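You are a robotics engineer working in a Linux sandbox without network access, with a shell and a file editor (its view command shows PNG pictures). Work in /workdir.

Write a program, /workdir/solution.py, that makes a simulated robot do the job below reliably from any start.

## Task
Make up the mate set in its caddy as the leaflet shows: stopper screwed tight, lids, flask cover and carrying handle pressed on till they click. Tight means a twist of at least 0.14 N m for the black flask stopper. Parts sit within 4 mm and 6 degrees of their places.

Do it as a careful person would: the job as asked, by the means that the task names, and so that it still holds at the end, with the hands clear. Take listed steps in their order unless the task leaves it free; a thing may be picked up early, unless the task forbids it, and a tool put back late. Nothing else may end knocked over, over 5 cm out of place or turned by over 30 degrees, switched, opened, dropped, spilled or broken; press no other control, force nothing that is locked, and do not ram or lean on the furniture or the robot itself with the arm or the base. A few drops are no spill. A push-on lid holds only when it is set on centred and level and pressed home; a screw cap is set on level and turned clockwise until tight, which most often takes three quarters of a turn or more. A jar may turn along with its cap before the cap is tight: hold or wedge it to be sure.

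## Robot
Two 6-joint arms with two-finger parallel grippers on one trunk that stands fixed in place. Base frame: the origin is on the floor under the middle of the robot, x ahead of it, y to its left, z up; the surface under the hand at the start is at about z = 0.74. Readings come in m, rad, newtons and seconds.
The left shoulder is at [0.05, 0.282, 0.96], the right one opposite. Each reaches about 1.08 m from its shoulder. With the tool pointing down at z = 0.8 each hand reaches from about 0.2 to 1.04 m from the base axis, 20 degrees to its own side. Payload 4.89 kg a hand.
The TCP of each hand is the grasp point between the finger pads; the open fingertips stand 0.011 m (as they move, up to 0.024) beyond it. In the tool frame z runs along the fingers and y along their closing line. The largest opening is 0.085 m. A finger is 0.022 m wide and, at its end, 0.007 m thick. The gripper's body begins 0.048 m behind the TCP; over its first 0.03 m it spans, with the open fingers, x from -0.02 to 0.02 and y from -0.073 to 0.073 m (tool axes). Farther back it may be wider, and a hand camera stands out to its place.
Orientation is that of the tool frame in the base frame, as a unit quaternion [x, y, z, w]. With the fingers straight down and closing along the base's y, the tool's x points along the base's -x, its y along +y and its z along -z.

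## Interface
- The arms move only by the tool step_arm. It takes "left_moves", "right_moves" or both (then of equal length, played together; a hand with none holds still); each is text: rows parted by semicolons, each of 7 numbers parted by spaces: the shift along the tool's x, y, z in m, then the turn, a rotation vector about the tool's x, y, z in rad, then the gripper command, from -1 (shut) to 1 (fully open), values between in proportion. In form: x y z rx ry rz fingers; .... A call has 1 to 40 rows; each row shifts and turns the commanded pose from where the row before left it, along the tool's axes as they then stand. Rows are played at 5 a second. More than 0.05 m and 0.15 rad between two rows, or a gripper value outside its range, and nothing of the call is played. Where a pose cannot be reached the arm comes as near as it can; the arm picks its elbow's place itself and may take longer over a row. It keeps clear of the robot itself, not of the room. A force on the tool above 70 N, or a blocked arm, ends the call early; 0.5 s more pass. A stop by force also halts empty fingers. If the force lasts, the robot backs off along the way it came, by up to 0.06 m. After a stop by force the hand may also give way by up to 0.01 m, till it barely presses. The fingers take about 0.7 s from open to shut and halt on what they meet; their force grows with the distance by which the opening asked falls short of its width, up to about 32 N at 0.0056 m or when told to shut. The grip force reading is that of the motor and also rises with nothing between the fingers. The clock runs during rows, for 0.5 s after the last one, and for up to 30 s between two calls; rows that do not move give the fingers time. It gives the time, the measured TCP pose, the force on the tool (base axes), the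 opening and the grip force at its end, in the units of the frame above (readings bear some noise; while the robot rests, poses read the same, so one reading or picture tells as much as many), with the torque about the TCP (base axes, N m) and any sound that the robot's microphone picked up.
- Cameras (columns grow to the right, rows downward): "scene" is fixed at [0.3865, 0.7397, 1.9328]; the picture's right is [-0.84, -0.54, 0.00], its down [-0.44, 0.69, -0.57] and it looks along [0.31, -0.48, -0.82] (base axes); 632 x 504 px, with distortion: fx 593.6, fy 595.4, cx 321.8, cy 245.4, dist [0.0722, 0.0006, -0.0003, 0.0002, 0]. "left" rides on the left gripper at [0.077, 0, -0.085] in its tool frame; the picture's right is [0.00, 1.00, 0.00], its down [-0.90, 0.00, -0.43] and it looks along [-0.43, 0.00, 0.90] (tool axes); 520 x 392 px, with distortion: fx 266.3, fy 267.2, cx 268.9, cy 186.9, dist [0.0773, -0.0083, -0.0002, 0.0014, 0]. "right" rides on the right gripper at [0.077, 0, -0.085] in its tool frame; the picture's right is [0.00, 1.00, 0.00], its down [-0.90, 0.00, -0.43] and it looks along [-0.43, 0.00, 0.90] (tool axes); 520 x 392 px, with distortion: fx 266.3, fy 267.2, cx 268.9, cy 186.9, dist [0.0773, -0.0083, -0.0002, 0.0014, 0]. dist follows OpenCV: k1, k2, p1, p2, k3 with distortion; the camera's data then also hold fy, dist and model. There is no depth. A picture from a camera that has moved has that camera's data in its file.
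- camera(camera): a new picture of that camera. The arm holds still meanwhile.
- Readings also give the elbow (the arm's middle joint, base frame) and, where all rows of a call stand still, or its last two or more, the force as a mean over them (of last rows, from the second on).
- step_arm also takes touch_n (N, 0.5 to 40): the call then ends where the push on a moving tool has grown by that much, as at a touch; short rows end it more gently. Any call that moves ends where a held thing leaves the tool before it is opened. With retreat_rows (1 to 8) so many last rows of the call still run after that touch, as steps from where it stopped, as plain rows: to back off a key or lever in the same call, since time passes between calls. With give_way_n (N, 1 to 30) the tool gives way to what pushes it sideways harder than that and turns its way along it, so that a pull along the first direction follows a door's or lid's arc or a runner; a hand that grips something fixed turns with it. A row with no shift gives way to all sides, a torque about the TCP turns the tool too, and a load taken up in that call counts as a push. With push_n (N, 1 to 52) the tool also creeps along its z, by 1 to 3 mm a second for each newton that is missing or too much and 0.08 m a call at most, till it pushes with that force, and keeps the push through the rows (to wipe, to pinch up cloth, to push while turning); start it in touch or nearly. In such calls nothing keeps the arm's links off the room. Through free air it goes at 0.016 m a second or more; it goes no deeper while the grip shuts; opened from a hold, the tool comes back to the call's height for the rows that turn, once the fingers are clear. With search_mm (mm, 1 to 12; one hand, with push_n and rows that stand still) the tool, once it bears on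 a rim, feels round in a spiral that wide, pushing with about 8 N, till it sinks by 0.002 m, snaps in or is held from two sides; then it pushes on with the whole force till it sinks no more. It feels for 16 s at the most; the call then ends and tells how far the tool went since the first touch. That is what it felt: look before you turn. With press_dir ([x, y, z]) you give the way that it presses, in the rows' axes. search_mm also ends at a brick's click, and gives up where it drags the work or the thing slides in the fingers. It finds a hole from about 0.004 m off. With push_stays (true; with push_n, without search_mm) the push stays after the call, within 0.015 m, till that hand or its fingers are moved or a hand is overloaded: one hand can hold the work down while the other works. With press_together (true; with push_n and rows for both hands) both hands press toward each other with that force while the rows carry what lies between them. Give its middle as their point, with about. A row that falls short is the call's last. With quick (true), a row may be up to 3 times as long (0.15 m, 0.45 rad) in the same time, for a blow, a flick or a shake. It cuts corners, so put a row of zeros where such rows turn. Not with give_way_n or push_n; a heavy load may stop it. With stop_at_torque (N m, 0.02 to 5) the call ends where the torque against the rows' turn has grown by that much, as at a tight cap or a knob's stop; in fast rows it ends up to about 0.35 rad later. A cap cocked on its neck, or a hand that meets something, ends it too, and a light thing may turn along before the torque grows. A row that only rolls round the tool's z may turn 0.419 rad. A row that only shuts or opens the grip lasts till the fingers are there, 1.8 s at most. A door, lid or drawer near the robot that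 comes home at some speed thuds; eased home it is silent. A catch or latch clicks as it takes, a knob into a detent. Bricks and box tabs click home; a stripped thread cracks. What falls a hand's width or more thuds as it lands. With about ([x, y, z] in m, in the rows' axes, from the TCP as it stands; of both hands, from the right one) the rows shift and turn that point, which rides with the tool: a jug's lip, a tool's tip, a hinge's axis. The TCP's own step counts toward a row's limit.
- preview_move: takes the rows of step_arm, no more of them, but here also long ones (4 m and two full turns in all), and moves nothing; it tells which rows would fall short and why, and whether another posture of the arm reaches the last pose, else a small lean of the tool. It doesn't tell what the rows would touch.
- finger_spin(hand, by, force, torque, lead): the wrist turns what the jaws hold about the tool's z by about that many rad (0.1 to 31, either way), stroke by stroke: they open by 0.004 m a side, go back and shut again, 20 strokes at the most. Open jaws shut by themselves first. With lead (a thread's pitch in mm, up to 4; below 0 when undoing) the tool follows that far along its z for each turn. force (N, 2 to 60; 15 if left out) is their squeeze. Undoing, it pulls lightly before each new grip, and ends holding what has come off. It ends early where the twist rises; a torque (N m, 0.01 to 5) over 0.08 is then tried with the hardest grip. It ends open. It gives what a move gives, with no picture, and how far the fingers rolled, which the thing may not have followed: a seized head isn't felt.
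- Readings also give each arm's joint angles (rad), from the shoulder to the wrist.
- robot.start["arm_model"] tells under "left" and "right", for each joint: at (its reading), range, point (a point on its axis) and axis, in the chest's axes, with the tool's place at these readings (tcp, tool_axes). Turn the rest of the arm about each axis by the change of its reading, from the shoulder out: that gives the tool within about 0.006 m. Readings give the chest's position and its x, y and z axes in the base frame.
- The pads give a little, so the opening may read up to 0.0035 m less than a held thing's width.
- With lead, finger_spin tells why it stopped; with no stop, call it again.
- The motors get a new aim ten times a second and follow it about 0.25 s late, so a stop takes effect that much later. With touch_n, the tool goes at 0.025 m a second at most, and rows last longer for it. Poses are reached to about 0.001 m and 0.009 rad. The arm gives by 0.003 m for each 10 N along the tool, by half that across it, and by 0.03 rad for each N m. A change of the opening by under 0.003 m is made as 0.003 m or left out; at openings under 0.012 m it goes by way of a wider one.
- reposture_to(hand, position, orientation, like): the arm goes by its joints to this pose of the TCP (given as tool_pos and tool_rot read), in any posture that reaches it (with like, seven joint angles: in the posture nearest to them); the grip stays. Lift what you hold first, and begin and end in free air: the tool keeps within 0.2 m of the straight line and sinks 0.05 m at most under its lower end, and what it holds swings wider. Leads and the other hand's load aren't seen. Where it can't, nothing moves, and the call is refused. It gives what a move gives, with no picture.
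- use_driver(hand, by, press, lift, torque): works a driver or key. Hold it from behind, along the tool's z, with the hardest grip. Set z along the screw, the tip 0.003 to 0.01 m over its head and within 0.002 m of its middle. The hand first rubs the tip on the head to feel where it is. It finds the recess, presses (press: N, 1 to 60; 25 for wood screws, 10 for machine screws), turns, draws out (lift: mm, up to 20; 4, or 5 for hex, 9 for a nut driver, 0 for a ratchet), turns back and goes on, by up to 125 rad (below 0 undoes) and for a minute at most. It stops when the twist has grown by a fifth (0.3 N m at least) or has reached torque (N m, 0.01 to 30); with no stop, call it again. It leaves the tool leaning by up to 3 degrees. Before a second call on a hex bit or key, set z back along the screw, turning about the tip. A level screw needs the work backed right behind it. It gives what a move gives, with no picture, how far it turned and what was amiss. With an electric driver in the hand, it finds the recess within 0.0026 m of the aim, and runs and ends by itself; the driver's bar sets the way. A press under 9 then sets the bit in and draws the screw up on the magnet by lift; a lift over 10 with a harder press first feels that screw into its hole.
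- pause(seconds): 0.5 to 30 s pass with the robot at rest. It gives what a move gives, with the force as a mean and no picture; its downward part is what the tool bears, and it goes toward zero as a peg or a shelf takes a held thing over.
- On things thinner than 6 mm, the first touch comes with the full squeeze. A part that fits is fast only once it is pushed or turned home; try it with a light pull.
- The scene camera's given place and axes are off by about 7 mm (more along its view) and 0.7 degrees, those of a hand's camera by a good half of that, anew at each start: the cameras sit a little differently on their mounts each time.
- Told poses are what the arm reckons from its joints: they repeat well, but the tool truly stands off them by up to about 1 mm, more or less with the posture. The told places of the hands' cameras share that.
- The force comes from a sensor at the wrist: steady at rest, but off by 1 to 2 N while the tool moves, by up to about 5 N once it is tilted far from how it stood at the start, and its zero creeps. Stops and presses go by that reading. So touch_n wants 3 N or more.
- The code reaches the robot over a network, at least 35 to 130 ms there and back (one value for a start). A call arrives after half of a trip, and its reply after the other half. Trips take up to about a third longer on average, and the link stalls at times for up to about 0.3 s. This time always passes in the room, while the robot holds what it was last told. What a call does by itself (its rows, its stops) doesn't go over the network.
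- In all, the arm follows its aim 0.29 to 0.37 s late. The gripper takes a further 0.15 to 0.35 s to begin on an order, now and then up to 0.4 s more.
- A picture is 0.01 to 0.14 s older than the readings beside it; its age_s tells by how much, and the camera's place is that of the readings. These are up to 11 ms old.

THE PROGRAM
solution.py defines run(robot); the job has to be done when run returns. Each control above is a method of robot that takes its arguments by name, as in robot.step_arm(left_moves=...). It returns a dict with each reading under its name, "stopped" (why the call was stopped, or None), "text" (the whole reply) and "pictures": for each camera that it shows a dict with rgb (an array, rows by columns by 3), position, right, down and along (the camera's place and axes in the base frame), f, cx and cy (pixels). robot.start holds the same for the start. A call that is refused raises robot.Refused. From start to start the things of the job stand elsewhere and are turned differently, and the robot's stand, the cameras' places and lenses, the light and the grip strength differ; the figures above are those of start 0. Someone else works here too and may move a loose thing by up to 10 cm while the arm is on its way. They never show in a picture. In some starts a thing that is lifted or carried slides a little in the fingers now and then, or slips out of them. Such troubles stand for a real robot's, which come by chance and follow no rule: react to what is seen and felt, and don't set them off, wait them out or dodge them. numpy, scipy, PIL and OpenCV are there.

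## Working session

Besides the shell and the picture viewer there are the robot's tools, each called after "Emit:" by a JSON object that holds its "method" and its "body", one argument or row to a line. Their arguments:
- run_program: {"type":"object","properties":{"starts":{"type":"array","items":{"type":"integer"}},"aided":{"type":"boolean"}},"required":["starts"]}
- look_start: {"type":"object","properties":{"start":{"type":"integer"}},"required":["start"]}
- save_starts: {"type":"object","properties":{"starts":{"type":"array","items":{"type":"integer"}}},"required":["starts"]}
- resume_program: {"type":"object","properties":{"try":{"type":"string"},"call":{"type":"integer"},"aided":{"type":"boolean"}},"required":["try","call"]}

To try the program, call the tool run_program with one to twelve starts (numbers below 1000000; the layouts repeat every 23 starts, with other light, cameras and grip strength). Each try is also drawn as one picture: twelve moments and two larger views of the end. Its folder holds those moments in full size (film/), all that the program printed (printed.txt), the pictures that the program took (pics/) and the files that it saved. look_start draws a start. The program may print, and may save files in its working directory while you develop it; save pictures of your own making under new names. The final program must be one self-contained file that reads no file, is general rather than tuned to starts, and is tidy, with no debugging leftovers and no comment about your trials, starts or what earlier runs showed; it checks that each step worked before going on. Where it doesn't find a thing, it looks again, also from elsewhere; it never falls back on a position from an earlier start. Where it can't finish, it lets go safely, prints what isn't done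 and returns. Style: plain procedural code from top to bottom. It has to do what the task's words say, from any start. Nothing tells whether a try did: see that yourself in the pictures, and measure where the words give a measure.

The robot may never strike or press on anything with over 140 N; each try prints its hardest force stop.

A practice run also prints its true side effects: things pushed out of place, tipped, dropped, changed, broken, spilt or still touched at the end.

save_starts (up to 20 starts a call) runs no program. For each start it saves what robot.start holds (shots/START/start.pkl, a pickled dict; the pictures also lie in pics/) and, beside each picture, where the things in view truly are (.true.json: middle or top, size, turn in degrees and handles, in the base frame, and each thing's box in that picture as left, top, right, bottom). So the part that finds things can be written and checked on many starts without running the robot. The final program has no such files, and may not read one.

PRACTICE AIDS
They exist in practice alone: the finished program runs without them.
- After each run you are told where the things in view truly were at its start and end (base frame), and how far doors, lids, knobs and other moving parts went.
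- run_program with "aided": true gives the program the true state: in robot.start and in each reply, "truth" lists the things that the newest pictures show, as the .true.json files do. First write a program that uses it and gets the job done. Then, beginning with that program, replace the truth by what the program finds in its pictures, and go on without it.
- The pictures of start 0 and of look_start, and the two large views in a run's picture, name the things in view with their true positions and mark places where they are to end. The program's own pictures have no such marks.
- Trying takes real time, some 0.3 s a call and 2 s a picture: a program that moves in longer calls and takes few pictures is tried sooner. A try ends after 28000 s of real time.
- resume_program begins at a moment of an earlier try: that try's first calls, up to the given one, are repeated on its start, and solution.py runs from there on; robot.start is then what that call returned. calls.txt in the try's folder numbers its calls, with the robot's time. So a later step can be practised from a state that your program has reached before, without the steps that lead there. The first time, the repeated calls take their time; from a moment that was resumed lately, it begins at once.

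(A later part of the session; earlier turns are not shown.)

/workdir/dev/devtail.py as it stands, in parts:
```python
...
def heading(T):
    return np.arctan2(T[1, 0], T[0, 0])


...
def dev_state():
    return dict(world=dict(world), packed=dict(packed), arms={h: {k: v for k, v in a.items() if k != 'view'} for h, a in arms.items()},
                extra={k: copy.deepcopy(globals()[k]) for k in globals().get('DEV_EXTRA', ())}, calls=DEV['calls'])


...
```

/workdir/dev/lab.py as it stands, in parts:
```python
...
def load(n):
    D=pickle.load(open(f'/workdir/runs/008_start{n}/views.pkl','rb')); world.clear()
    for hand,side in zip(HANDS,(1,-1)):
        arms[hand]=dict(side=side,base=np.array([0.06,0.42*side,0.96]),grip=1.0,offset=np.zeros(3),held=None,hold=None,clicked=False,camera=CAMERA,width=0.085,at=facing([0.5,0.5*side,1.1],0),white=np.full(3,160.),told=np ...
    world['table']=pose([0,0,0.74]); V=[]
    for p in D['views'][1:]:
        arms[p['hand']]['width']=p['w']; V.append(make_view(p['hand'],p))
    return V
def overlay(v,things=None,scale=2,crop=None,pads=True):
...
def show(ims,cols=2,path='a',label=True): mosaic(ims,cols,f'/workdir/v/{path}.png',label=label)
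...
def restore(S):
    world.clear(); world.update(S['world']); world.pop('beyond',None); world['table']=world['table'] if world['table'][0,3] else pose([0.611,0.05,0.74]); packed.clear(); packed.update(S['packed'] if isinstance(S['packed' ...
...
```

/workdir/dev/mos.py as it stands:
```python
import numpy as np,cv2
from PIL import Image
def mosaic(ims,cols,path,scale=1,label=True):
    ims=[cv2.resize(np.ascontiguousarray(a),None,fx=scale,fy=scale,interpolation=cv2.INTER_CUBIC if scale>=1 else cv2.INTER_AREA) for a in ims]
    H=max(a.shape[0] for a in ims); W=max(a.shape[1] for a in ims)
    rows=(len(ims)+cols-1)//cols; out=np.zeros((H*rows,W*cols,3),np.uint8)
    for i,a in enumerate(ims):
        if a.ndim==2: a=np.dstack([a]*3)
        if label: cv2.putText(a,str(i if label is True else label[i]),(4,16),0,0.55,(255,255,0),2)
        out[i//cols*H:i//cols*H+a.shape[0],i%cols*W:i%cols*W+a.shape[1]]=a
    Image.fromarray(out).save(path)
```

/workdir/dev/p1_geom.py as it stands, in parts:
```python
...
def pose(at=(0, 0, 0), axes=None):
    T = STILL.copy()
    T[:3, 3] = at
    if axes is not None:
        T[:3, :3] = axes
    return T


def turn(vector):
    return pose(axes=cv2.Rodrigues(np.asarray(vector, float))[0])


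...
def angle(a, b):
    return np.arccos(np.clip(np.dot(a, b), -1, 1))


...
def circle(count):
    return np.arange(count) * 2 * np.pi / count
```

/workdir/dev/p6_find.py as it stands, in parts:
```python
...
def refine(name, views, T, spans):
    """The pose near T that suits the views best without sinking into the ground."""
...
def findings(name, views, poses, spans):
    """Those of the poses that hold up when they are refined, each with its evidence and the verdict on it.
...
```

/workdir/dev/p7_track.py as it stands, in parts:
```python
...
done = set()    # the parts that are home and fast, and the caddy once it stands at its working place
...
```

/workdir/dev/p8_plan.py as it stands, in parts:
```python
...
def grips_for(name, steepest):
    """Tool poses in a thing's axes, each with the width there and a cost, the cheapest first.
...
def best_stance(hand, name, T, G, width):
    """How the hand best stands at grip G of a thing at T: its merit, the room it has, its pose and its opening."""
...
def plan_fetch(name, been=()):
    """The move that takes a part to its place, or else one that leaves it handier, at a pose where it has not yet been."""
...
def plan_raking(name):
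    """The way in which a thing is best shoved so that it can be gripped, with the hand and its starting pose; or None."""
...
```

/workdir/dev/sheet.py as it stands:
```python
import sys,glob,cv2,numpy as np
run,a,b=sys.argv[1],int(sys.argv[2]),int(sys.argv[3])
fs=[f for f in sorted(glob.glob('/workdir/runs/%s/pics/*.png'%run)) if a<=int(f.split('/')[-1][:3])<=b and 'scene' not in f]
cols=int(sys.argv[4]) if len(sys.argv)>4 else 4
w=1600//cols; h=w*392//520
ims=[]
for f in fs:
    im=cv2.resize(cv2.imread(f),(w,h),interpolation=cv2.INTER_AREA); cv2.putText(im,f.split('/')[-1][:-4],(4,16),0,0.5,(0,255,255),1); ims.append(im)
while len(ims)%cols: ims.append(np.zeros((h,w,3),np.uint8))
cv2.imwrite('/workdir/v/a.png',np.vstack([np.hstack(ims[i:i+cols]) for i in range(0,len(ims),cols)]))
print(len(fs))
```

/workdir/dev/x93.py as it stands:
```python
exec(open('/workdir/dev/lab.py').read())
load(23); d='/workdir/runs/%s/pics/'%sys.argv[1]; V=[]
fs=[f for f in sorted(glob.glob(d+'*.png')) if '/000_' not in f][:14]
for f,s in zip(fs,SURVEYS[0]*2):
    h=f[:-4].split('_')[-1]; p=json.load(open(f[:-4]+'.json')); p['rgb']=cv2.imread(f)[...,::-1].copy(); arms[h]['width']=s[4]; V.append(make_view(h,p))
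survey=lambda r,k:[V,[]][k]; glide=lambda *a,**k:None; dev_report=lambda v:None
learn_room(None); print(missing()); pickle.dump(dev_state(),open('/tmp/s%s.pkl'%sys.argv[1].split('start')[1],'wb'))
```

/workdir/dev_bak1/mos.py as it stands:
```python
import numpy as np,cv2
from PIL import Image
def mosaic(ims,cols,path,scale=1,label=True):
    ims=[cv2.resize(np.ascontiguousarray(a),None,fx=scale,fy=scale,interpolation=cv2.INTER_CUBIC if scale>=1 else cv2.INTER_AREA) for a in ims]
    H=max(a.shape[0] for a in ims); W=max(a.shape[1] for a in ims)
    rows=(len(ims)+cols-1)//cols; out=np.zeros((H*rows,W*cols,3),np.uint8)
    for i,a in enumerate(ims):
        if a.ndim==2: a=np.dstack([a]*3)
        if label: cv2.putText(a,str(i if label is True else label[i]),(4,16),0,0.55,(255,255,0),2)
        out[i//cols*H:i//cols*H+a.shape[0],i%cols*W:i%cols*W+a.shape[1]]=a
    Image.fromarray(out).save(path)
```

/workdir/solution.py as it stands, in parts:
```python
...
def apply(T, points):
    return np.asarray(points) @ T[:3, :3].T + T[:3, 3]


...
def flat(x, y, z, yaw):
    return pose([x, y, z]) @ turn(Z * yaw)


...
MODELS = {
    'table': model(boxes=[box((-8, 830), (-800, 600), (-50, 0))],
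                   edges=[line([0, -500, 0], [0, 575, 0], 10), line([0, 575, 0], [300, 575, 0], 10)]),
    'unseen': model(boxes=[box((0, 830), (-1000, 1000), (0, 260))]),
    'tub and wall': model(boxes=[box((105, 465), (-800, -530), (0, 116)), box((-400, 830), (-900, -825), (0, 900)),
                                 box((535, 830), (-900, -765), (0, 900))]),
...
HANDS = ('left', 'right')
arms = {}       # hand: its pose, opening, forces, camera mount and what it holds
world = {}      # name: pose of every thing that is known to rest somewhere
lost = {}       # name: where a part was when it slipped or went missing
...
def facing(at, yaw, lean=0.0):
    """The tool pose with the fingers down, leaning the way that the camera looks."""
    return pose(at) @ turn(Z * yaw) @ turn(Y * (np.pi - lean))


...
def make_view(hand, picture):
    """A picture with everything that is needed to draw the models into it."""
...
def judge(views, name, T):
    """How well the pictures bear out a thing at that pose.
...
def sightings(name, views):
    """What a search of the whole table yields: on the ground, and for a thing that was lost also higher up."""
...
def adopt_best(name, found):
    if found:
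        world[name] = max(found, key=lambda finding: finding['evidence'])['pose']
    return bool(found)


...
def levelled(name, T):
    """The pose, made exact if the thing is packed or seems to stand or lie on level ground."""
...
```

```bash
cd /workdir/dev; export OMP_NUM_THREADS=1 OPENBLAS_NUM_THREADS=1; cat lab.py | head -40; sed -n 228,242p ../solution.py; sed -n 300,312p ../solution.py; sed -n 1028,1070p ../solution.py; sed -n 1188,1222p ../solution.py; sed -n 1365,1392p ../solution.py; sed -n 400,482p ../solution.py; python x93.py 045_start293; ls ../runs/045_start293/pics | grep png | tail -22 | tr '\n' ' '
```

```text
# dev helpers: load the sources and saved surveys
import pickle,sys,time,glob,json
sys.path.insert(0,'/workdir/dev'); sys.path.insert(0,'/workdir')
for f in sorted(glob.glob('/workdir/dev/p[0-9]_*.py')): exec(compile(open(f).read(),f,'exec'))
exec(open('/workdir/dev/devtail.py').read())
from mos import mosaic
import os
def truth(i):
    d={}
    for c in ['scene','left','right']:
        for t in json.load(open(f'/workdir/shots/{i%23}/pics/000_{c}.true.json'))['things']: d[(t['name'],tuple(t['centre']))]=t
    return list(d.values())
SHORT={'mate caddy':'caddy','caddy divider':'divider','slim blue flask':'flask','small wooden mate':'mate','steel mate straw':'straw','straw brush':'brush','green yerba tin':'green tin','red sugar tin':'red tin','white pourer':'pourer','black flask stopper':'stopper','steel flask cover':'cover','green tin lid':'green lid','red tin lid':'red lid'}
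SURV=[23,24,25,27,29,30,33,34,35,43,44,45]
def load(n):
    D=pickle.load(open(f'/workdir/runs/008_start{n}/views.pkl','rb')); world.clear()
    for hand,side in zip(HANDS,(1,-1)):
        arms[hand]=dict(side=side,base=np.array([0.06,0.42*side,0.96]),grip=1.0,offset=np.zeros(3),held=None,hold=None,clicked=False,camera=CAMERA,width=0.085,at=facing([0.5,0.5*side,1.1],0),white=np.full(3,160.),told=np.eye(4))
    world['table']=pose([0,0,0.74]); V=[]
    for p in D['views'][1:]:
        arms[p['hand']]['width']=p['w']; V.append(make_view(p['hand'],p))
    return V
def overlay(v,things=None,scale=2,crop=None,pads=True):
    im=cv2.resize(np.clip(v['image'],0,255).astype(np.uint8),None,fx=scale,fy=scale,interpolation=cv2.INTER_CUBIC)
    al={**world,**v['loads'],**(things or {})}; S=[]
    for name,T in (things or al).items():
        if 'kind' in MODELS[name]: S.append(edge_marks(v,MODELS[name],T,al)[1])
    if pads: S.append(edge_marks(v,pads_model(v['width']),v['tool'],None)[1])
    S=np.vstack(S)
    for u in S: cv2.circle(im,tuple(np.round(((u+0.5)*scale-0.5)*16).astype(int)),11,(0,255,255),-1,cv2.LINE_AA,4)
    if crop=='auto' and len(S):
        a=np.maximum(S.min(0)-12,0)*scale; b=(S.max(0)+12)*scale; im=im[int(a[1]):int(b[1]),int(a[0]):int(b[0])]
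    elif crop and crop!='auto': im=im[int(crop[1]*scale):int(crop[3]*scale),int(crop[0]*scale):int(crop[2]*scale)]
    return im
def show(ims,cols=2,path='a',label=True): mosaic(ims,cols,f'/workdir/v/{path}.png',label=label)
np.set_printoptions(precision=1,suppress=True,linewidth=170)

def dec(p): return dict(p,rgb=cv2.imdecode(p['rgb'],1))
def tape(run):
    f=open(glob.glob(f'/workdir/runs/{run}*/tape.pkl')[0],'rb'); out={}
WIRY = ('straw', 'handle', 'bar')


def caddy_model():
    slots = (-68, 0, 68)
    walls = [box((-140.6, 140.6), (31 * s, 40 * s), (0, 46), 'brown') for s in BOTH]
    walls += [box((133 * s, 140.6 * s), (-40, 40), (0, 46), 'brown') for s in BOTH]
    tubes = [drum(3, 56, 10.6, 'dark', 'b', x=68 * s, y=-50) for s in BOTH]
    tubes += [drum(15, 46, 7.8, 'steel', 'b', x=147.8 * s) for s in BOTH]
    edges = [cage((-140.6, 140.6), (-39.8, 39.8), (0, 46)), frame((-133, 133), (-31, 31), 46)]
    edges += [ring([68 * s, -50, 56], 9.1) for s in BOTH] + [ring([147.8 * s, 0, 46], 5.6) for s in BOTH]
    edges += [line([x + 4.5 * k, 31.5 * s, 46], [x + 4.5 * k, 34.5 * s, 46], 1.5) for x in slots for k in BOTH for s in BOTH]
    return model(tubes, walls + [box((-133, 133), (-31, 31), (0, 8), 'brown')], edges, kind='caddy', size=0.04)


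    'brush': model([drum(0, 40, 6.7, 'white'), drum(40, 66, 1.4, 'steel', ''), drum(66, 124.5, 5.9, 'yellow')],
                   kind='round', size=0.005, colour='yellow'),
    'handle': handle_model(BOTH),
    'bar': handle_model(()),
}
MODELS.update(dict.fromkeys(DIVIDERS, model(
    boxes=[box((-3, 3), (-34.3, 34.3), (0, 66), 'brown')], edges=[cage((-3, 3), (-34.3, 34.3), (0, 66))],
    kind='plate', size=0.01, colour='brown')))
MODELS.update(dict.fromkeys(POURERS, model(
    [drum(0, 8, 20.2, 'white', 'a', bore=17.3), drum(8, 10.3, 24.4, 'white', 'b', 'b'), drum(10.3, 26, 8.8, 'white', 'b')],
    edges=[ring([0, 0, 8], 5.7), ring([0, 0, 26.3], 5.7)], kind='round', size=0.014, colour='white')))




def headroom(name, T):
    """How far each point of a thing stands over the ground."""
    points = apply(T, MODELS[name]['hull'])
    return points[:, 2] - ground(points)


def refine(name, views, T, spans):
    """The pose near T that suits the views best without sinking into the ground."""
    if MODELS[name]['kind'] in ('board', 'caddy', 'leaflet'):
        return fit(views, {name: (T, FLAT)}, spans)[name]
    T = fit(views, {name: (T, FREE)}, spans)[name]
    for _ in range(2):
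        depth = world['table'][2, 3] - apply(T, MODELS[name]['hull'])[:, 2].min()
        depth = max(depth, -np.percentile(headroom(name, T), 3))
        if depth > 0.001:
            T = fit(views, {name: (pose(Z * depth) @ T, FREE * [1, 1, 0.001, 1, 1, 1])}, (3, 2))[name]
    return T


def convincing(verdict):
    """Whether edges and colour both fit; where the edges fit very well, the colour may be dulled by shade."""
    colour = verdict['colour'] + 0.5 * max(verdict['weakest'] - 0.5, 0)
    return verdict['count'] > 12 and verdict['edges'] > 0.4 and verdict['weakest'] > 0.23 and colour > 0.45


def plausible(name, T):
    """Whether a thing could rest there: a board on its own side, all else on something and not inside anything."""
    m = MODELS[name]
    if m['kind'] == 'board':
        return (T[1, 3] > 0.05) == (name == 'left board')
    points, lowest = apply(T, m['hull']), np.percentile(headroom(name, T), 1)
    gaps = {known: distance(MODELS[known], apply(inverse(U), points)) for known, U in world.items()
            if known != name and 'kind' in MODELS[known]}
    touches = min([lowest] + [gap.min() for gap in gaps.values()]) < 0.006
    if name in ('stopper', *POURERS):
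        gaps.pop(STEPS[name][0], None)
    near, share = (0.001, 0.5) if m['size'] > 0.01 else (0.003, 0.85)
    inside = any((gap < -0.002).mean() > 0.4 or (gap < near).mean() > share for gap in gaps.values())
    return lowest > -0.006 and touches and not inside and np.percentile(gaps.get('leaflet', 0), 2) > -0.006


    world.update(fit(views, priors, (5, 3, 2, 2), HANDS))


def play_of(name, T):
    """How far a thing that rests at that pose may be off."""
    return STANDING if name in packed or abs(T[2, 2]) > 1 - 1e-9 else RESTING


def bedded(name, T):
    """The nearest pose in which a thing rests on the ground alone, if it is that near to one; or None."""
    middle = apply(T, MODELS[name]['centre'])
    x, y, _ = (apply(T, MODELS[name]['hull']) - middle).T
    rises = np.c_[np.ones(len(x)), y, -x]
    change = linprog([1, 0, 0], -rises, headroom(name, T), bounds=[(-0.01, 0.01), (-0.15, 0.15), (-0.15, 0.15)]).x
    if change is not None and np.abs(rises @ change).max() < 0.008:
        return pose(middle + Z * change[0]) @ turn(np.r_[change[1:], 0]) @ pose(-middle) @ T


def levelled(name, T):
    """The pose, made exact if the thing is packed or seems to stand or lie on level ground."""
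    m = MODELS[name]
    if name in packed:
        seat = world[packed[name][0]] @ packed[name][1]
        return pose(np.r_[T[:2, 3], seat[2, 3]], seat[:3, :3]) if m['kind'] == 'round' else seat
    up = unit(T[2, :3] * (np.abs(T[2, :3]) > 0.12))
    lying = bedded(name, T) if name in RACKS and abs(up[2]) < 0.5 else None
    if lying is not None:
        return lying
    level = T @ pose(m['centre']) @ swing(up, T[2, :3]) @ pose(-m['centre'])
    points = apply(level, m['hull'])
    under = ground(points[points[:, 2] < points[:, 2].min() + 0.006])
    gap = points[:, 2].min() - under[0]
    return pose(-Z * gap) @ level if abs(up[2]) in (0, 1) and np.ptp(under) == 0 and abs(gap) < 0.006 else T


def close_views(robot, name, points):
    """Pictures of points at which a thing is expected, by the nearer hand."""
    hand = min(HANDS, key=lambda hand: np.linalg.norm(arms[hand]['base'] - points.mean(0)))
    park(robot, other(hand))
    return look_round(robot, hand, points, {known: T for known, T in world.items() if known != name})


def inspect(robot, name):
    """Looks closely at a thing, to tell how it stands or lies. If it is not to be seen there, also where it was lost."""
    m, found = MODELS[name], []
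    if name in world:
        T = world[name]
        views = close_views(robot, name, apply(T, m['hull'][::4]))
        place = apply(T, patch_of(m).mean(0))
        found = findings(name, views, [T] + rough_poses(name, views, place, attitudes(m))[:18], (9, 6, 3, 2, 2))
        if name in lost and not certain(found):
            found += findings(name, views, odd_poses(name, views, place), (9, 6, 3, 2, 2))
        if name in lost and not certain(found):
            found += sightings(name, views)
    if name in lost and not found:
        world.pop(name, None)
        place = np.r_[lost[name][:2], world['table'][2, 3] + 0.05]
        views = close_views(robot, name, np.array([place + compass(a) * out for a in circle(12) for out in (0.03, 0.08)]))
        found = sightings(name, views)
    if not adopt_best(name, found):
        world.pop(name, None)
        raise Trouble('the %s is not to be seen' % name)
    world[name] = levelled(name, world[name])
def fingertip(width):
    """How far the fingertips stand beyond the TCP."""
    return np.sqrt(0.0575 ** 2 - (width / 2 - 0.0057) ** 2) - 0.033


def gripper_balls(width):
    """Balls (x, y, z, radius) that cover the gripper and its camera."""
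    tip, half = fingertip(width) / MM, width / 2 / MM
    finger = [(x, half + 3.5, tip - z, 3.5) for x in (-7.5, -2.5, 2.5, 7.5) for z in (3.5, 9, 15)]
    finger += [(x, half + y, tip, 0) for x in (-11, 11) for y in (0, 7)]
    finger += [(x, half + 7, tip - z, 7) for x in (-6, 6) for z in (16, 24, 32, 40)]
    for x in (-9, 9):
        finger += [(x, half + y, tip - 49, 12) for y in (9, 20)]
        finger += [(x, 13 + (half - 5.5) * k, -77 + (tip + 33) * k, 11) for k in (0.3, 0.65)]
        finger += [(x, 62 + (half - 37) * k, -88 + (tip + 37) * k, 14) for k in (0, 0.35, 0.7)]
    finger += [(x, 24, -84, 21) for x in (-12, 12)]
    finger += [(-45, 7, -z, 15.5) for z in (93, 113)]
    body = [(0, 0, -z, 43) for z in (106, 125, 145)] + [(83, 0, -97, 26), (52, 0, -118, 20)]
    return np.vstack([finger, np.array(finger) * [1, -1, 1, 1], body]) * MM


def arm_balls(hand, poses, width, load):
    """Middles (pose, ball, 3) and radii of the balls that cover an arm, its gripper and the points of its load."""
    corners = skeleton(hand, joints(hand, poses))[0]
    links = [corners[:, k, None] + (corners[:, k + 1] - corners[:, k])[:, None] * np.linspace(0, 1, count)[:, None]
             for k, count in enumerate((8, 3, 13, 1, 6, 5, 1, 5))]
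    balls = gripper_balls(width)
    if load is not None:
        balls = np.vstack([balls, np.c_[load, np.zeros(len(load))]])
    middles = np.concatenate(links + [balls[:, :3] @ poses[:, :3, :3].transpose(0, 2, 1) + poses[:, None, :3, 3]], 1)
    return middles, np.r_[np.full(11, 0.07), np.full(14, 0.065), np.full(17, 0.042), balls[:, 3]]


def load_of(hand):
    """Points on what the hand holds, in the tool's axes."""
    arm = arms[hand]
    return apply(arm['hold'], MODELS[arm['held']]['hull'][::3]) if arm['held'] else None


def gap_to_things(middles, radii, things):
    """The least distance, up to 0.04 m, of each set of balls from the things (name: pose)."""
    points, sizes = middles.reshape(-1, 3), np.tile(radii, len(middles))
    gaps = np.full(len(points), 0.04)
    for name, T in things.items():
        m = MODELS[name]
        low, high = apply(T, m['hull']).min(0) - 0.04, apply(T, m['hull']).max(0) + 0.04
        near = np.flatnonzero((points[:, 2] - sizes < high[2]) & (points[:, 1] + sizes > low[1]))
        near = near[((points[near] + sizes[near, None] > low) & (points[near] - sizes[near, None] < high)).all(1)]
        if len(near):
            gaps[near] = np.minimum(gaps[near], distance(m, apply(inverse(T), points[near])) - sizes[near])
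    return gaps.reshape(len(middles), -1).min(1)


def gap_to_arm(middles, radii, hand, at, width):
    """The least distance, up to 0.06 m, of each set of balls from an arm whose tool stands at that pose.

    The upper arms are given a wider berth.
    """
    gaps = np.full(len(middles), 0.06)
    theirs, sizes = arm_balls(hand, at[None], width, load_of(hand))
    radii, sizes = (values + 0.025 * (values >= 0.07) for values in (radii, sizes))
    for middle, size in zip(theirs[0], sizes):
        if size > 0.006 and np.abs(middles[..., 1] - middle[1]).min() < 0.2:
            gaps = np.minimum(gaps, (np.linalg.norm(middles - middle, axis=2) - radii - size).min(1))
    return gaps


def clearance(hand, poses, width, load=None, things=None, slack=0):
    """The least distance of the arm from the things, or from the room and the other arm; -1 where it cannot reach."""
    gaps = np.full(len(poses), -1.0)
    within = np.flatnonzero(reaches(hand, poses, slack))
    if len(within):
        middles, radii = arm_balls(hand, poses[within], width, load)
        gaps[within] = gap_to_things(middles, radii, world if things is None else things)
        if things is None:
            partner = arms[other(hand)]
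            apart = gap_to_arm(middles, radii, other(hand), partner['at'], partner['width'])
            gaps[within] = np.minimum(gaps[within], apart - 0.01)
    return gaps


# ---------------------------------------------------------------- moving

[]
378_right.png 380_right.png 384_left.png 386_left.png 388_left.png 393_left.png 395_left.png 397_left.png 399_left.png 401_left.png 403_left.png 405_left.png 408_right.png 410_right.png 412_right.png 415_right.png 417_right.png 419_right.png 421_right.png 425_left.png 427_left.png 429_left.png 
```

```bash
cd /workdir/dev; export OMP_NUM_THREADS=1 OPENBLAS_NUM_THREADS=1; cat > x100.py <<'E'
exec(open('/workdir/dev/lab.py').read())
restore(pickle.load(open('/tmp/s293.pkl','rb')))
for h in HANDS: arms[h]['at']=facing([0.5,0.5*arms[h]['side'],1.1],0)
d='/workdir/runs/045_start293/pics/'
def vw(n,w=0.085):
    h=n.split('_')[1]; p=json.load(open(d+n+'.json')); p['rgb']=cv2.imread(d+n+'.png')[...,::-1].copy(); arms[h]['width']=w; return make_view(h,p)
V=[vw(n) for n in ('082_left','091_left','094_left','100_right')]
world['caddy']=flat(0.73,-0.018,world['caddy'][2,3],np.radians(-98))
for s in (0,np.pi):
    T=flat(0.73,-0.018,world['caddy'][2,3],np.radians(-98)+s); print(judge(V,'caddy',T))
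print(world['caddy'][:3,3], world['table'][2,3])
n='divider 1'; world.pop(n); lost[n]=np.array([0.745,0.044,0.9])
t=time.time(); f=sightings(n,V); print(time.time()-t,len(f))
for x in f[:5]: print(x[0] if not isinstance(x,dict) else x)
adopt_best(n,f); T=world[n]; print(T*[1,1,1,1000], apply(T,MODELS[n]['centre'])); print(levelled(n,T)*[1,1,1,1000])
show([overlay(v,{n:T,'caddy':world['caddy']},crop='auto',pads=False,scale=3) for v in V],4)
pickle.dump(dev_state(),open('/tmp/s293b.pkl','wb'))
E
timeout 100 python x100.py; python sheet.py 045_start293 119 152 4; cp ../v/a.png ../v/b.png; sed -n 895,910p ../solution.py; sed -n 1071,1112p ../solution.py
```

```text
{'count': 1128, 'edges': np.float64(0.27831207578432005), 'colour': np.float64(0.7721749626575808), 'weakest': np.float64(0.21535614522557397), 'evidence': np.float64(10.750285881051)}
{'count': 1135, 'edges': np.float64(0.2904059271408392), 'colour': np.float64(0.7995392519877403), 'weakest': np.float64(0.22821321278312157), 'evidence': np.float64(30.284319794201025)}
[ 0.7 -0.   0.7] 0.7400002031570475
14.231945037841797 1
{'count': 77, 'edges': np.float64(0.4908504203663391), 'colour': np.float64(0.6792574751930074), 'weakest': np.float64(0.4399002789189606), 'evidence': np.float64(7.69604575011236), 'pose': array([[ 1. , -0.1, -0. ,  0.9],
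       [ 0.1,  1. ,  0. ,  0.2],
       [ 0. , -0. ,  1. ,  0.8],
       [ 0. ,  0. ,  0. ,  1. ]])}
[[   1.    -0.1   -0.   923.2]
 [   0.1    1.     0.   227.7]
 [   0.    -0.     1.   755.7]
 [   0.     0.     0.  1000. ]] [0.9 0.2 0.8]
[[   1.    -0.1    0.   922.2]
 [   0.1    1.    -0.   228.2]
 [  -0.     0.     1.   752.1]
 [   0.     0.     0.  1000. ]]
12


def table_edge():
    return world['table'][0, 3]


def ground(points):
    """The height of the table or of the board on it under each point."""
    heights = np.full(points.shape[:-1], world['table'][2, 3])
    for name in ('left board', 'right board'):
        if name in world:
            local = apply(inverse(world[name]), points)
            heights[(np.abs(local[..., :2]) < MODELS[name]['halves'][0, :2]).all(-1)] = world[name][2, 3]
    return heights


def findings(name, views, poses, spans):
    """Those of the poses that hold up when they are refined, each with its evidence and the verdict on it.

    A slender thing that lies is also tried farther along its axis and the other way round. A cap that has fallen on
    its back shows little of its dark inside, which is made up for.
    """
    def tried(T):
        T = refine(name, views, T, spans)
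        verdict = judge(views, name, T)
        upturned = name in lost and name in CAPS and T[2, 2] < -0.7
        return dict(verdict, evidence=verdict['evidence'] / len(views) * (1.35 if upturned else 1), pose=T)

    trials, middle = [tried(T) for T in poses], pose(MODELS[name]['centre'])
    best = max(trials, key=lambda trial: trial['evidence'])['pose']
    if name in SLENDER and best[2, 2] < 0.8:
        trials += [tried(best @ middle @ turn(X * a) @ pose(Z * shift) @ inverse(middle))
                   for a in (0, np.pi) for shift in np.linspace(-0.036, 0.036, 13)]
    return [trial for trial in trials if convincing(trial) and plausible(name, trial['pose'])]


def certain(found):
    return any(finding['weakest'] > 0.55 and finding['edges'] > 0.6 for finding in found)


def sightings(name, views):
    """What a search of the whole table yields: on the ground, and for a thing that was lost also higher up."""
    m, found = MODELS[name], []
    spans = (9, 6, 3, 2) if m['reach'] > 0.1 else (5, 3, 2, 2)
    for heights in [(0,)] + [np.arange(0, 0.22, 0.012)] * (name in lost and name != 'caddy'):
        for place in [] if certain(found) else likely_places(name, views, 5 if len(heights) == 1 else 10, heights):
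            near = best_views(views, place, 4)
            if near and not certain(found):
                poses = odd_poses(name, near, place) if len(heights) > 1 else rough_poses(name, near, place, attitudes(m))[:4]
                found += findings(name, near, poses, spans)
    return found


def adopt_best(name, found):
    if found:
        world[name] = max(found, key=lambda finding: finding['evidence'])['pose']
    return bool(found)
```

View /workdir/v/b.png

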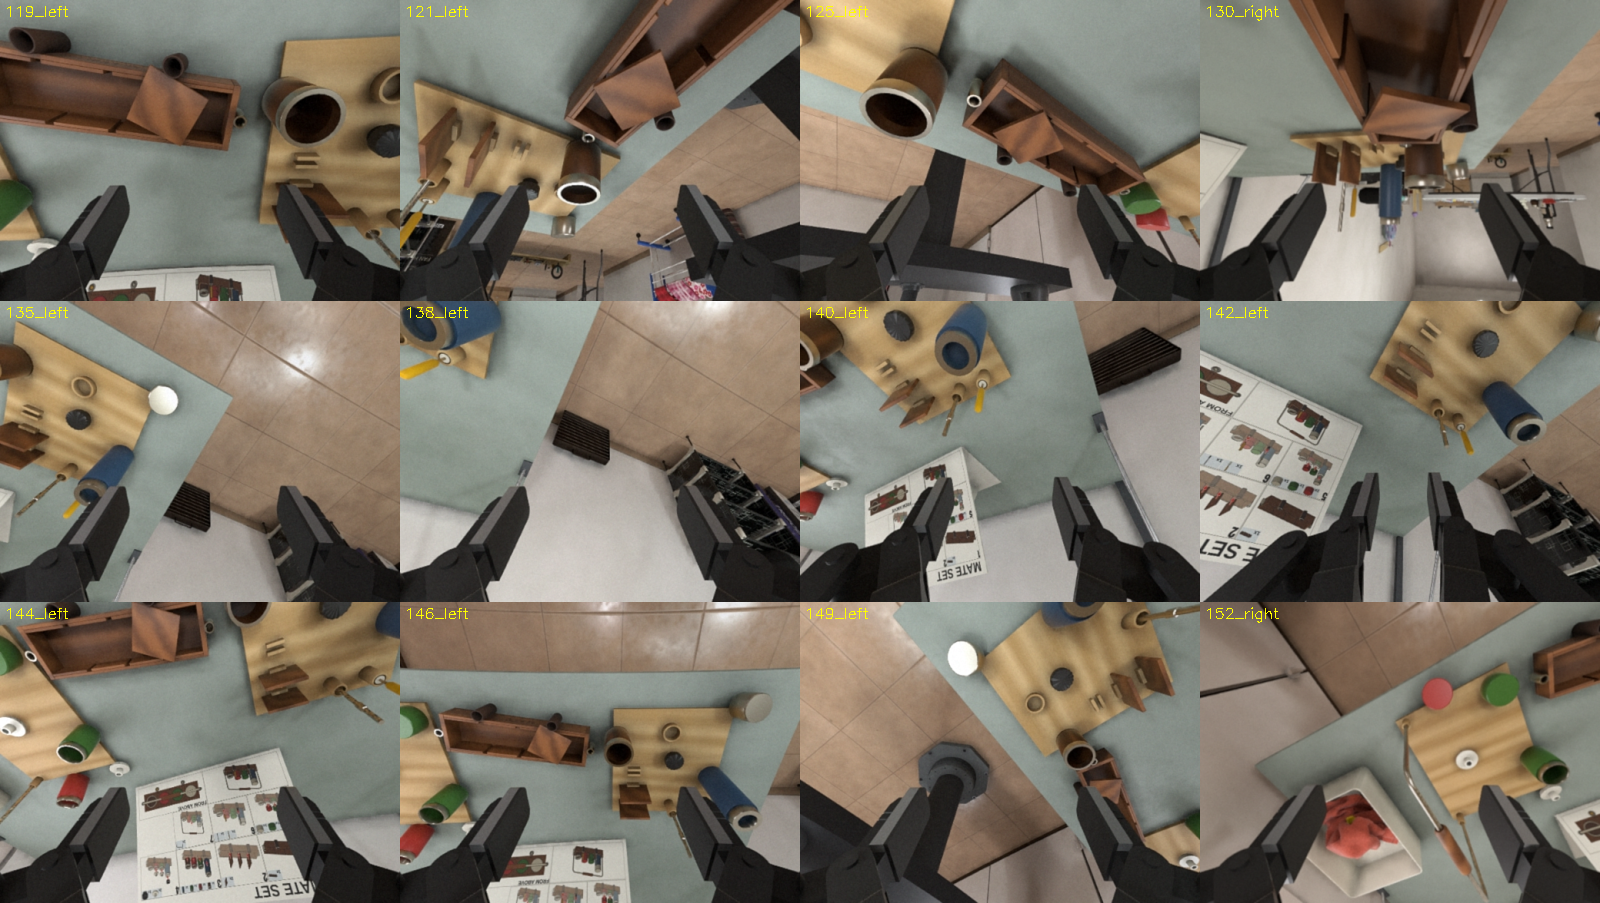

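```bash
cd /workdir/dev; export OMP_NUM_THREADS=1 OPENBLAS_NUM_THREADS=1; cat > x101.py <<'E'
exec(open('/workdir/dev/lab.py').read())
restore(pickle.load(open('/tmp/s293.pkl','rb')))
for h in HANDS: arms[h]['at']=facing([0.5,0.5*arms[h]['side'],1.1],0)
d='/workdir/runs/045_start293/pics/'
def vw(n,w=0.085):
    h=n.split('_')[1]; p=json.load(open(d+n+'.json')); p['rgb']=cv2.imread(d+n+'.png')[...,::-1].copy(); arms[h]['width']=w; return make_view(h,p)
V=[vw(n) for n in ('119_left','121_left','125_left','130_right')]
n='divider 1'; world.pop(n); lost[n]=np.array([0.745,0.044,0.9])
C=[refine('caddy',V,flat(0.73,-0.018,world['caddy'][2,3],np.radians(-98)+s),(9,6,3,2)) for s in (0,np.pi)]
world['caddy']=max(C,key=lambda T:judge(V,'caddy',T)['evidence']); print(world['caddy'][:3,3]*1000,np.degrees(heading(world['caddy'])),judge(V,'caddy',world['caddy']))
m=MODELS[n]
P=[pose([0.745,0.044,0.789])@turn(Z*a)@turn(Y*np.pi/2)@pose(-m['centre']) for a in circle(18,) /2]
f=findings(n,V,P,(9,6,3,2,2)); print(len(f)); adopt_best(n,f); T=world[n]
np.set_printoptions(precision=3)
print(T, apply(T,m['centre'])); L=levelled(n,T); print(L)
show([overlay(v,{n:T,'caddy':world['caddy']},crop='auto',pads=False,scale=2) for v in V],2)
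done.add('caddy')
pickle.dump(dev_state(),open('/tmp/s293b.pkl','wb'))
t=time.time(); G=grips_for(n,150); print(len(G))
for g,w,c in G:
    if abs((T@g)[2,2])>0.8 or abs(T[2,:3]@g[:3,2])>0.8 or True:
        for h in HANDS:
            b=best_stance(h,n,T,g,w)
            if b[1]>-0.5: print(h,'%.0f %.2f'%(w*1000,c),g[:3,3]*1000,'pitch %.0f'%np.degrees(angle(g[:3,2],-Z)),'room %.1f'%(b[1]*1000))
print(time.time()-t)
E
timeout 100 python x101.py | tail -70
```

```text
right 66 2.30 [18.09  -1.036 33.   ] pitch 90 room 1.7
left 69 2.31 [-12.753   0.     43.77 ] pitch 75 room 1.5
right 69 2.31 [-12.753   0.     43.77 ] pitch 75 room 1.5
left 66 2.31 [-18.628  -2.639  33.   ] pitch 90 room 1.6
left 69 2.35 [13.905  0.    49.394] pitch 100 room 0.1
right 69 2.35 [13.905  0.    49.394] pitch 100 room 0.1
left 69 2.36 [-14.951   0.     50.654] pitch 95 room 0.8
right 69 2.36 [-14.951   0.     50.654] pitch 95 room 0.8
left 69 2.38 [14.951  0.    41.346] pitch 85 room 2.7
right 69 2.38 [14.951  0.    41.346] pitch 85 room 2.7
left 66 2.38 [17.414  0.515 33.   ] pitch 90 room 1.8
right 66 2.38 [17.414  0.515 33.   ] pitch 90 room 1.8
left 69 2.40 [-13.905   0.     42.606] pitch 80 room 3.0
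right 69 2.40 [-13.905   0.     42.606] pitch 80 room 3.0
left 66 2.40 [-18.09   -1.036  33.   ] pitch 90 room 1.7
right 66 2.40 [-18.09   -1.036  33.   ] pitch 90 room 1.7
right 69 2.45 [-13.905   0.     49.394] pitch 100 room 0.1
left 69 2.47 [15.883  0.    40.   ] pitch 90 room 2.8
right 69 2.47 [15.883  0.    40.   ] pitch 90 room 2.0
left 66 2.47 [16.606  2.    33.   ] pitch 90 room 1.4
right 66 2.47 [16.606  2.    33.   ] pitch 90 room 1.4
left 69 2.48 [-14.951   0.     41.346] pitch 85 room 0.1
right 69 2.48 [-14.951   0.     41.346] pitch 85 room 2.7
left 66 2.48 [-17.414   0.515  33.   ] pitch 90 room 1.8
right 66 2.48 [-17.414   0.515  33.   ] pitch 90 room 1.8
left 69 2.56 [16.694  0.    38.578] pitch 95 room 4.0
right 69 2.56 [16.694  0.    38.578] pitch 95 room 4.0
left 69 2.57 [-15.883   0.     40.   ] pitch 90 room 2.0
right 69 2.57 [-15.883   0.     40.   ] pitch 90 room 2.0
left 66 2.57 [-16.606   2.     33.   ] pitch 90 room 1.4
right 66 2.57 [-16.606   2.     33.   ] pitch 90 room 1.4
left 69 2.65 [17.378  0.    37.09 ] pitch 100 room 5.6
right 69 2.65 [17.378  0.    37.09 ] pitch 100 room 5.6
left 69 2.66 [-16.694   0.     38.578] pitch 95 room 3.5
right 69 2.66 [-16.694   0.     38.578] pitch 95 room 3.5
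left 69 2.73 [17.93   0.    35.548] pitch 105 room 7.3
right 69 2.73 [17.93   0.    35.548] pitch 105 room 7.3
left 69 2.75 [-17.378   0.     37.09 ] pitch 100 room 5.0
right 69 2.75 [-17.378   0.     37.09 ] pitch 100 room 5.0
left 69 2.82 [18.345  0.    33.965] pitch 110 room 7.5
right 69 2.82 [18.345  0.    33.965] pitch 110 room 7.2
left 69 2.83 [-17.93    0.     35.548] pitch 105 room 6.1
right 69 2.83 [-17.93    0.     35.548] pitch 105 room 6.1
left 69 2.91 [18.621  0.    32.351] pitch 115 room 8.2
right 69 2.91 [18.621  0.    32.351] pitch 115 room 8.2
left 69 2.92 [-18.345   0.     33.965] pitch 110 room 7.2
right 69 2.92 [-18.345   0.     33.965] pitch 110 room 7.2
left 69 2.99 [18.755  0.    30.719] pitch 120 room 8.2
right 69 2.99 [18.755  0.    30.719] pitch 120 room 8.2
left 69 3.01 [-18.621   0.     32.351] pitch 115 room 8.2
right 69 3.01 [-18.621   0.     32.351] pitch 115 room 8.2
right 69 3.08 [18.746  0.    29.082] pitch 125 room 8.2
left 69 3.09 [-18.755   0.     30.719] pitch 120 room 8.2
right 69 3.09 [-18.755   0.     30.719] pitch 120 room 8.2
right 69 3.17 [18.595  0.    27.451] pitch 130 room 8.2
left 69 3.18 [-18.746   0.     29.082] pitch 125 room 8.2
right 69 3.18 [-18.746   0.     29.082] pitch 125 room 8.2
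right 69 3.26 [18.302  0.    25.84 ] pitch 135 room 8.2
left 69 3.27 [-18.595   0.     27.451] pitch 130 room 8.2
right 69 3.27 [-18.595   0.     27.451] pitch 130 room 8.2
right 69 3.34 [17.87   0.    24.261] pitch 140 room 8.2
left 69 3.36 [-18.302   0.     25.84 ] pitch 135 room 8.2
right 69 3.36 [-18.302   0.     25.84 ] pitch 135 room 8.2
right 69 3.43 [17.301  0.    22.725] pitch 145 room 8.2
left 69 3.44 [-17.87    0.     24.261] pitch 140 room 8.2
right 69 3.44 [-17.87    0.     24.261] pitch 140 room 8.2
left 69 3.53 [-17.301   0.     22.725] pitch 145 room 8.2
right 69 3.53 [-17.301   0.     22.725] pitch 145 room 8.2
left 69 3.62 [-16.602   0.     21.245] pitch 150 room 7.6
4.452809572219849
```

View /workdir/v/a.png

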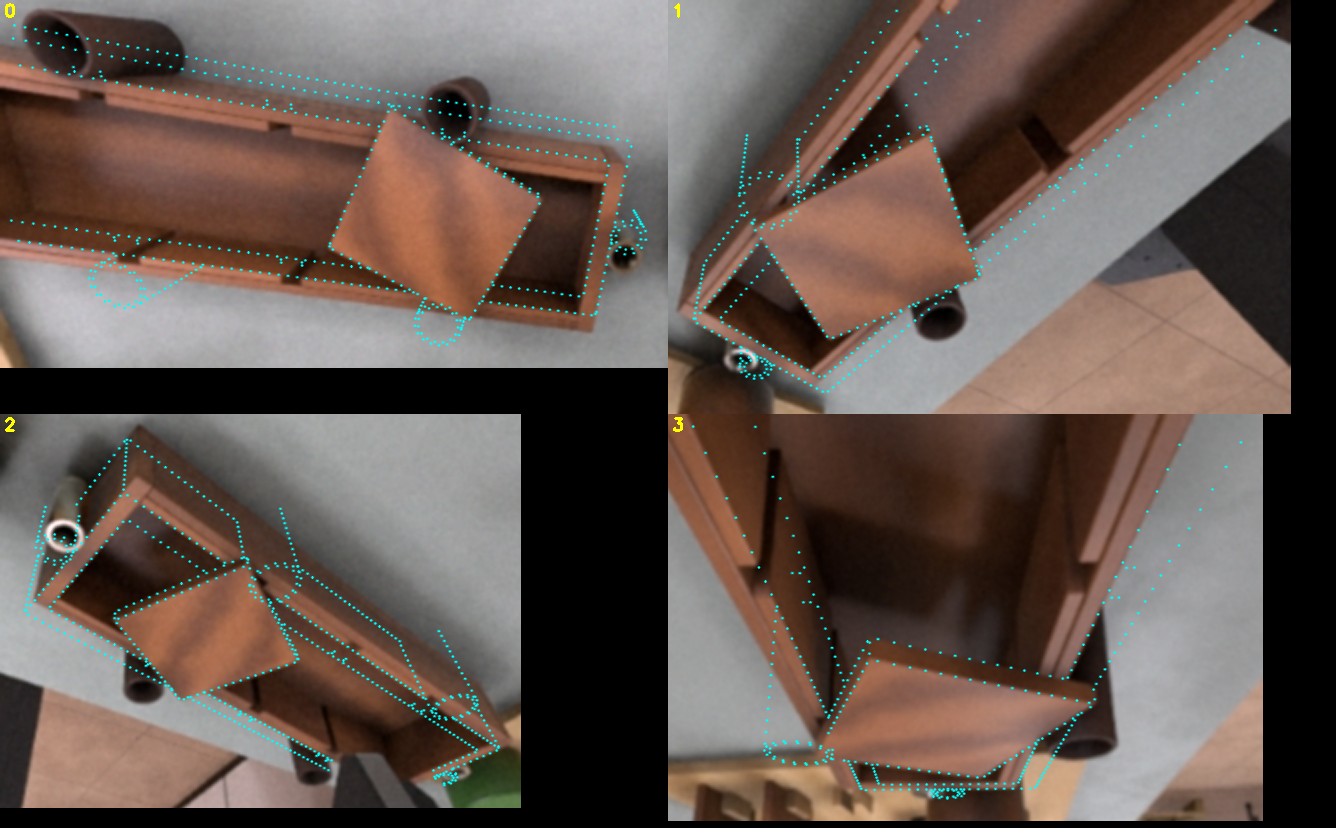

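```bash
cd /workdir/dev; export OMP_NUM_THREADS=1 OPENBLAS_NUM_THREADS=1; sed -i 's/flat(0.73,-0.018,/flat(0.74,-0.0195,/; s/if b\[1\]>-0.5:/if b[1]>0.0003 and h=="left":/' x101.py; cat >> x101.py <<'E'
for f in (lambda:plan_fetch(n,[T]),lambda:plan_raking(n)):
    t=time.time(); p=f(); print(time.time()-t, p and (p if not isinstance(p,dict) else (p['hand'],p['merit'],p['width'],p['grip'][:3,3],p['goal'])))
E
timeout 200 python x101.py | cut -c1-200| tail -90
```

```text
[741.1 -18.7 741. ] -98.21908621224965 {'count': 1460, 'edges': np.float64(0.6971266802688483), 'colour': np.float64(0.8443335343985598), 'weakest': np.float64(0.6765830455295722), 'evidence': np.floa
8
[[ 0.007 -0.516 -0.857  0.774]
 [ 0.003 -0.857  0.516  0.027]
 [-1.    -0.006 -0.004  0.79 ]
 [ 0.     0.     0.     1.   ]] [0.746 0.044 0.789]
[[ 0.007 -0.516 -0.857  0.774]
 [ 0.003 -0.857  0.516  0.027]
 [-1.    -0.006 -0.004  0.79 ]
 [ 0.     0.     0.     1.   ]]
322
left 69 1.04 [15.775  0.    72.168] pitch 25 room 4.3
left 69 1.12 [16.602  0.    70.755] pitch 30 room 4.4
left 69 1.21 [17.301  0.    69.275] pitch 35 room 4.5
left 69 1.30 [17.87   0.    67.739] pitch 40 room 4.6
left 69 1.39 [18.302  0.    66.16 ] pitch 45 room 4.7
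left 69 1.47 [18.595  0.    64.549] pitch 50 room 4.6
left 66 1.51 [ 17.716 -15.867  33.   ] pitch 90 room 1.0
left 69 1.56 [18.746  0.    62.918] pitch 55 room 4.3
left 66 1.60 [ 18.335 -14.293  33.   ] pitch 90 room 1.0
left 66 1.61 [-17.716 -15.867  33.   ] pitch 90 room 1.0
left 69 1.65 [18.755  0.    61.281] pitch 60 room 4.1
left 69 1.66 [-18.746   0.     62.918] pitch 55 room 4.3
left 66 1.69 [ 18.813 -12.671  33.   ] pitch 90 room 0.9
left 66 1.70 [-18.335 -14.293  33.   ] pitch 90 room 1.0
left 69 1.73 [18.621  0.    59.649] pitch 65 room 3.8
left 69 1.75 [-18.755   0.     61.281] pitch 60 room 4.1
left 66 1.77 [ 19.149 -11.014  33.   ] pitch 90 room 1.0
left 66 1.79 [-18.813 -12.671  33.   ] pitch 90 room 0.9
left 69 1.82 [18.345  0.    58.035] pitch 70 room 3.6
left 69 1.83 [-18.621   0.     59.649] pitch 65 room 3.8
left 66 1.86 [19.339 -9.333 33.   ] pitch 90 room 0.3
left 66 1.87 [-19.149 -11.014  33.   ] pitch 90 room 1.0
left 69 1.91 [17.93   0.    56.452] pitch 75 room 3.0
left 69 1.92 [-18.345   0.     58.035] pitch 70 room 3.6
left 66 1.96 [-19.339  -9.333  33.   ] pitch 90 room 0.3
left 69 2.00 [17.378  0.    54.91 ] pitch 80 room 2.4
left 69 2.01 [-17.93    0.     56.452] pitch 75 room 1.6
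left 69 2.08 [16.694  0.    53.422] pitch 85 room 1.8
left 69 2.10 [-17.378   0.     54.91 ] pitch 80 room 1.7
left 69 2.17 [15.883  0.    52.   ] pitch 90 room 1.2
left 69 2.18 [-16.694   0.     53.422] pitch 85 room 1.7
left 69 2.27 [-15.883   0.     52.   ] pitch 90 room 1.8
left 69 2.31 [-12.753   0.     43.77 ] pitch 75 room 2.0
left 69 2.36 [-14.951   0.     50.654] pitch 95 room 1.3
left 69 2.40 [-13.905   0.     42.606] pitch 80 room 3.4
left 69 2.45 [-13.905   0.     49.394] pitch 100 room 0.7
left 69 2.47 [15.883  0.    40.   ] pitch 90 room 1.1
left 69 2.48 [-14.951   0.     41.346] pitch 85 room 3.1
left 69 2.56 [16.694  0.    38.578] pitch 95 room 2.7
left 69 2.57 [-15.883   0.     40.   ] pitch 90 room 3.5
left 69 2.65 [17.378  0.    37.09 ] pitch 100 room 4.2
left 69 2.66 [-16.694   0.     38.578] pitch 95 room 4.7
left 69 2.73 [17.93   0.    35.548] pitch 105 room 5.3
left 69 2.75 [-17.378   0.     37.09 ] pitch 100 room 6.3
left 69 2.82 [18.345  0.    33.965] pitch 110 room 6.4
left 69 2.83 [-17.93    0.     35.548] pitch 105 room 6.9
left 69 2.91 [18.621  0.    32.351] pitch 115 room 6.2
left 69 2.92 [-18.345   0.     33.965] pitch 110 room 6.5
left 69 3.01 [-18.621   0.     32.351] pitch 115 room 6.2
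left 69 3.09 [-18.755   0.     30.719] pitch 120 room 5.9
left 69 3.18 [-18.746   0.     29.082] pitch 125 room 5.5
left 69 3.27 [-18.595   0.     27.451] pitch 130 room 5.2
left 69 3.36 [-18.302   0.     25.84 ] pitch 135 room 4.8
left 69 3.44 [-17.87    0.     24.261] pitch 140 room 4.4
left 69 3.53 [-17.301   0.     22.725] pitch 145 room 4.0
left 69 3.62 [-16.602   0.     21.245] pitch 150 room 3.6
3.684318780899048
0.22791790962219238 ('left', np.float64(0.007052490715642823), 0.0686, array([0.017, 0.   , 0.071]), array([[-0.143,  0.99 , -0.   ,  0.751],
       [-0.99 , -0.143, -0.   ,  0.049],
       [-0.   , -0.   ,  1.   ,  0.749],
       [ 0.   ,  0.   ,  0.   ,  1.   ]]))
27.159067630767822 (array([ 0.5  , -0.866,  0.   ]), 'left', array([[-1.   ,  0.   ,  0.   ,  0.718],
       [ 0.   ,  1.   ,  0.   ,  0.092],
       [-0.   ,  0.   , -1.   ,  0.812],
       [ 0.   ,  0.   ,  0.   ,  1.   ]]))
```

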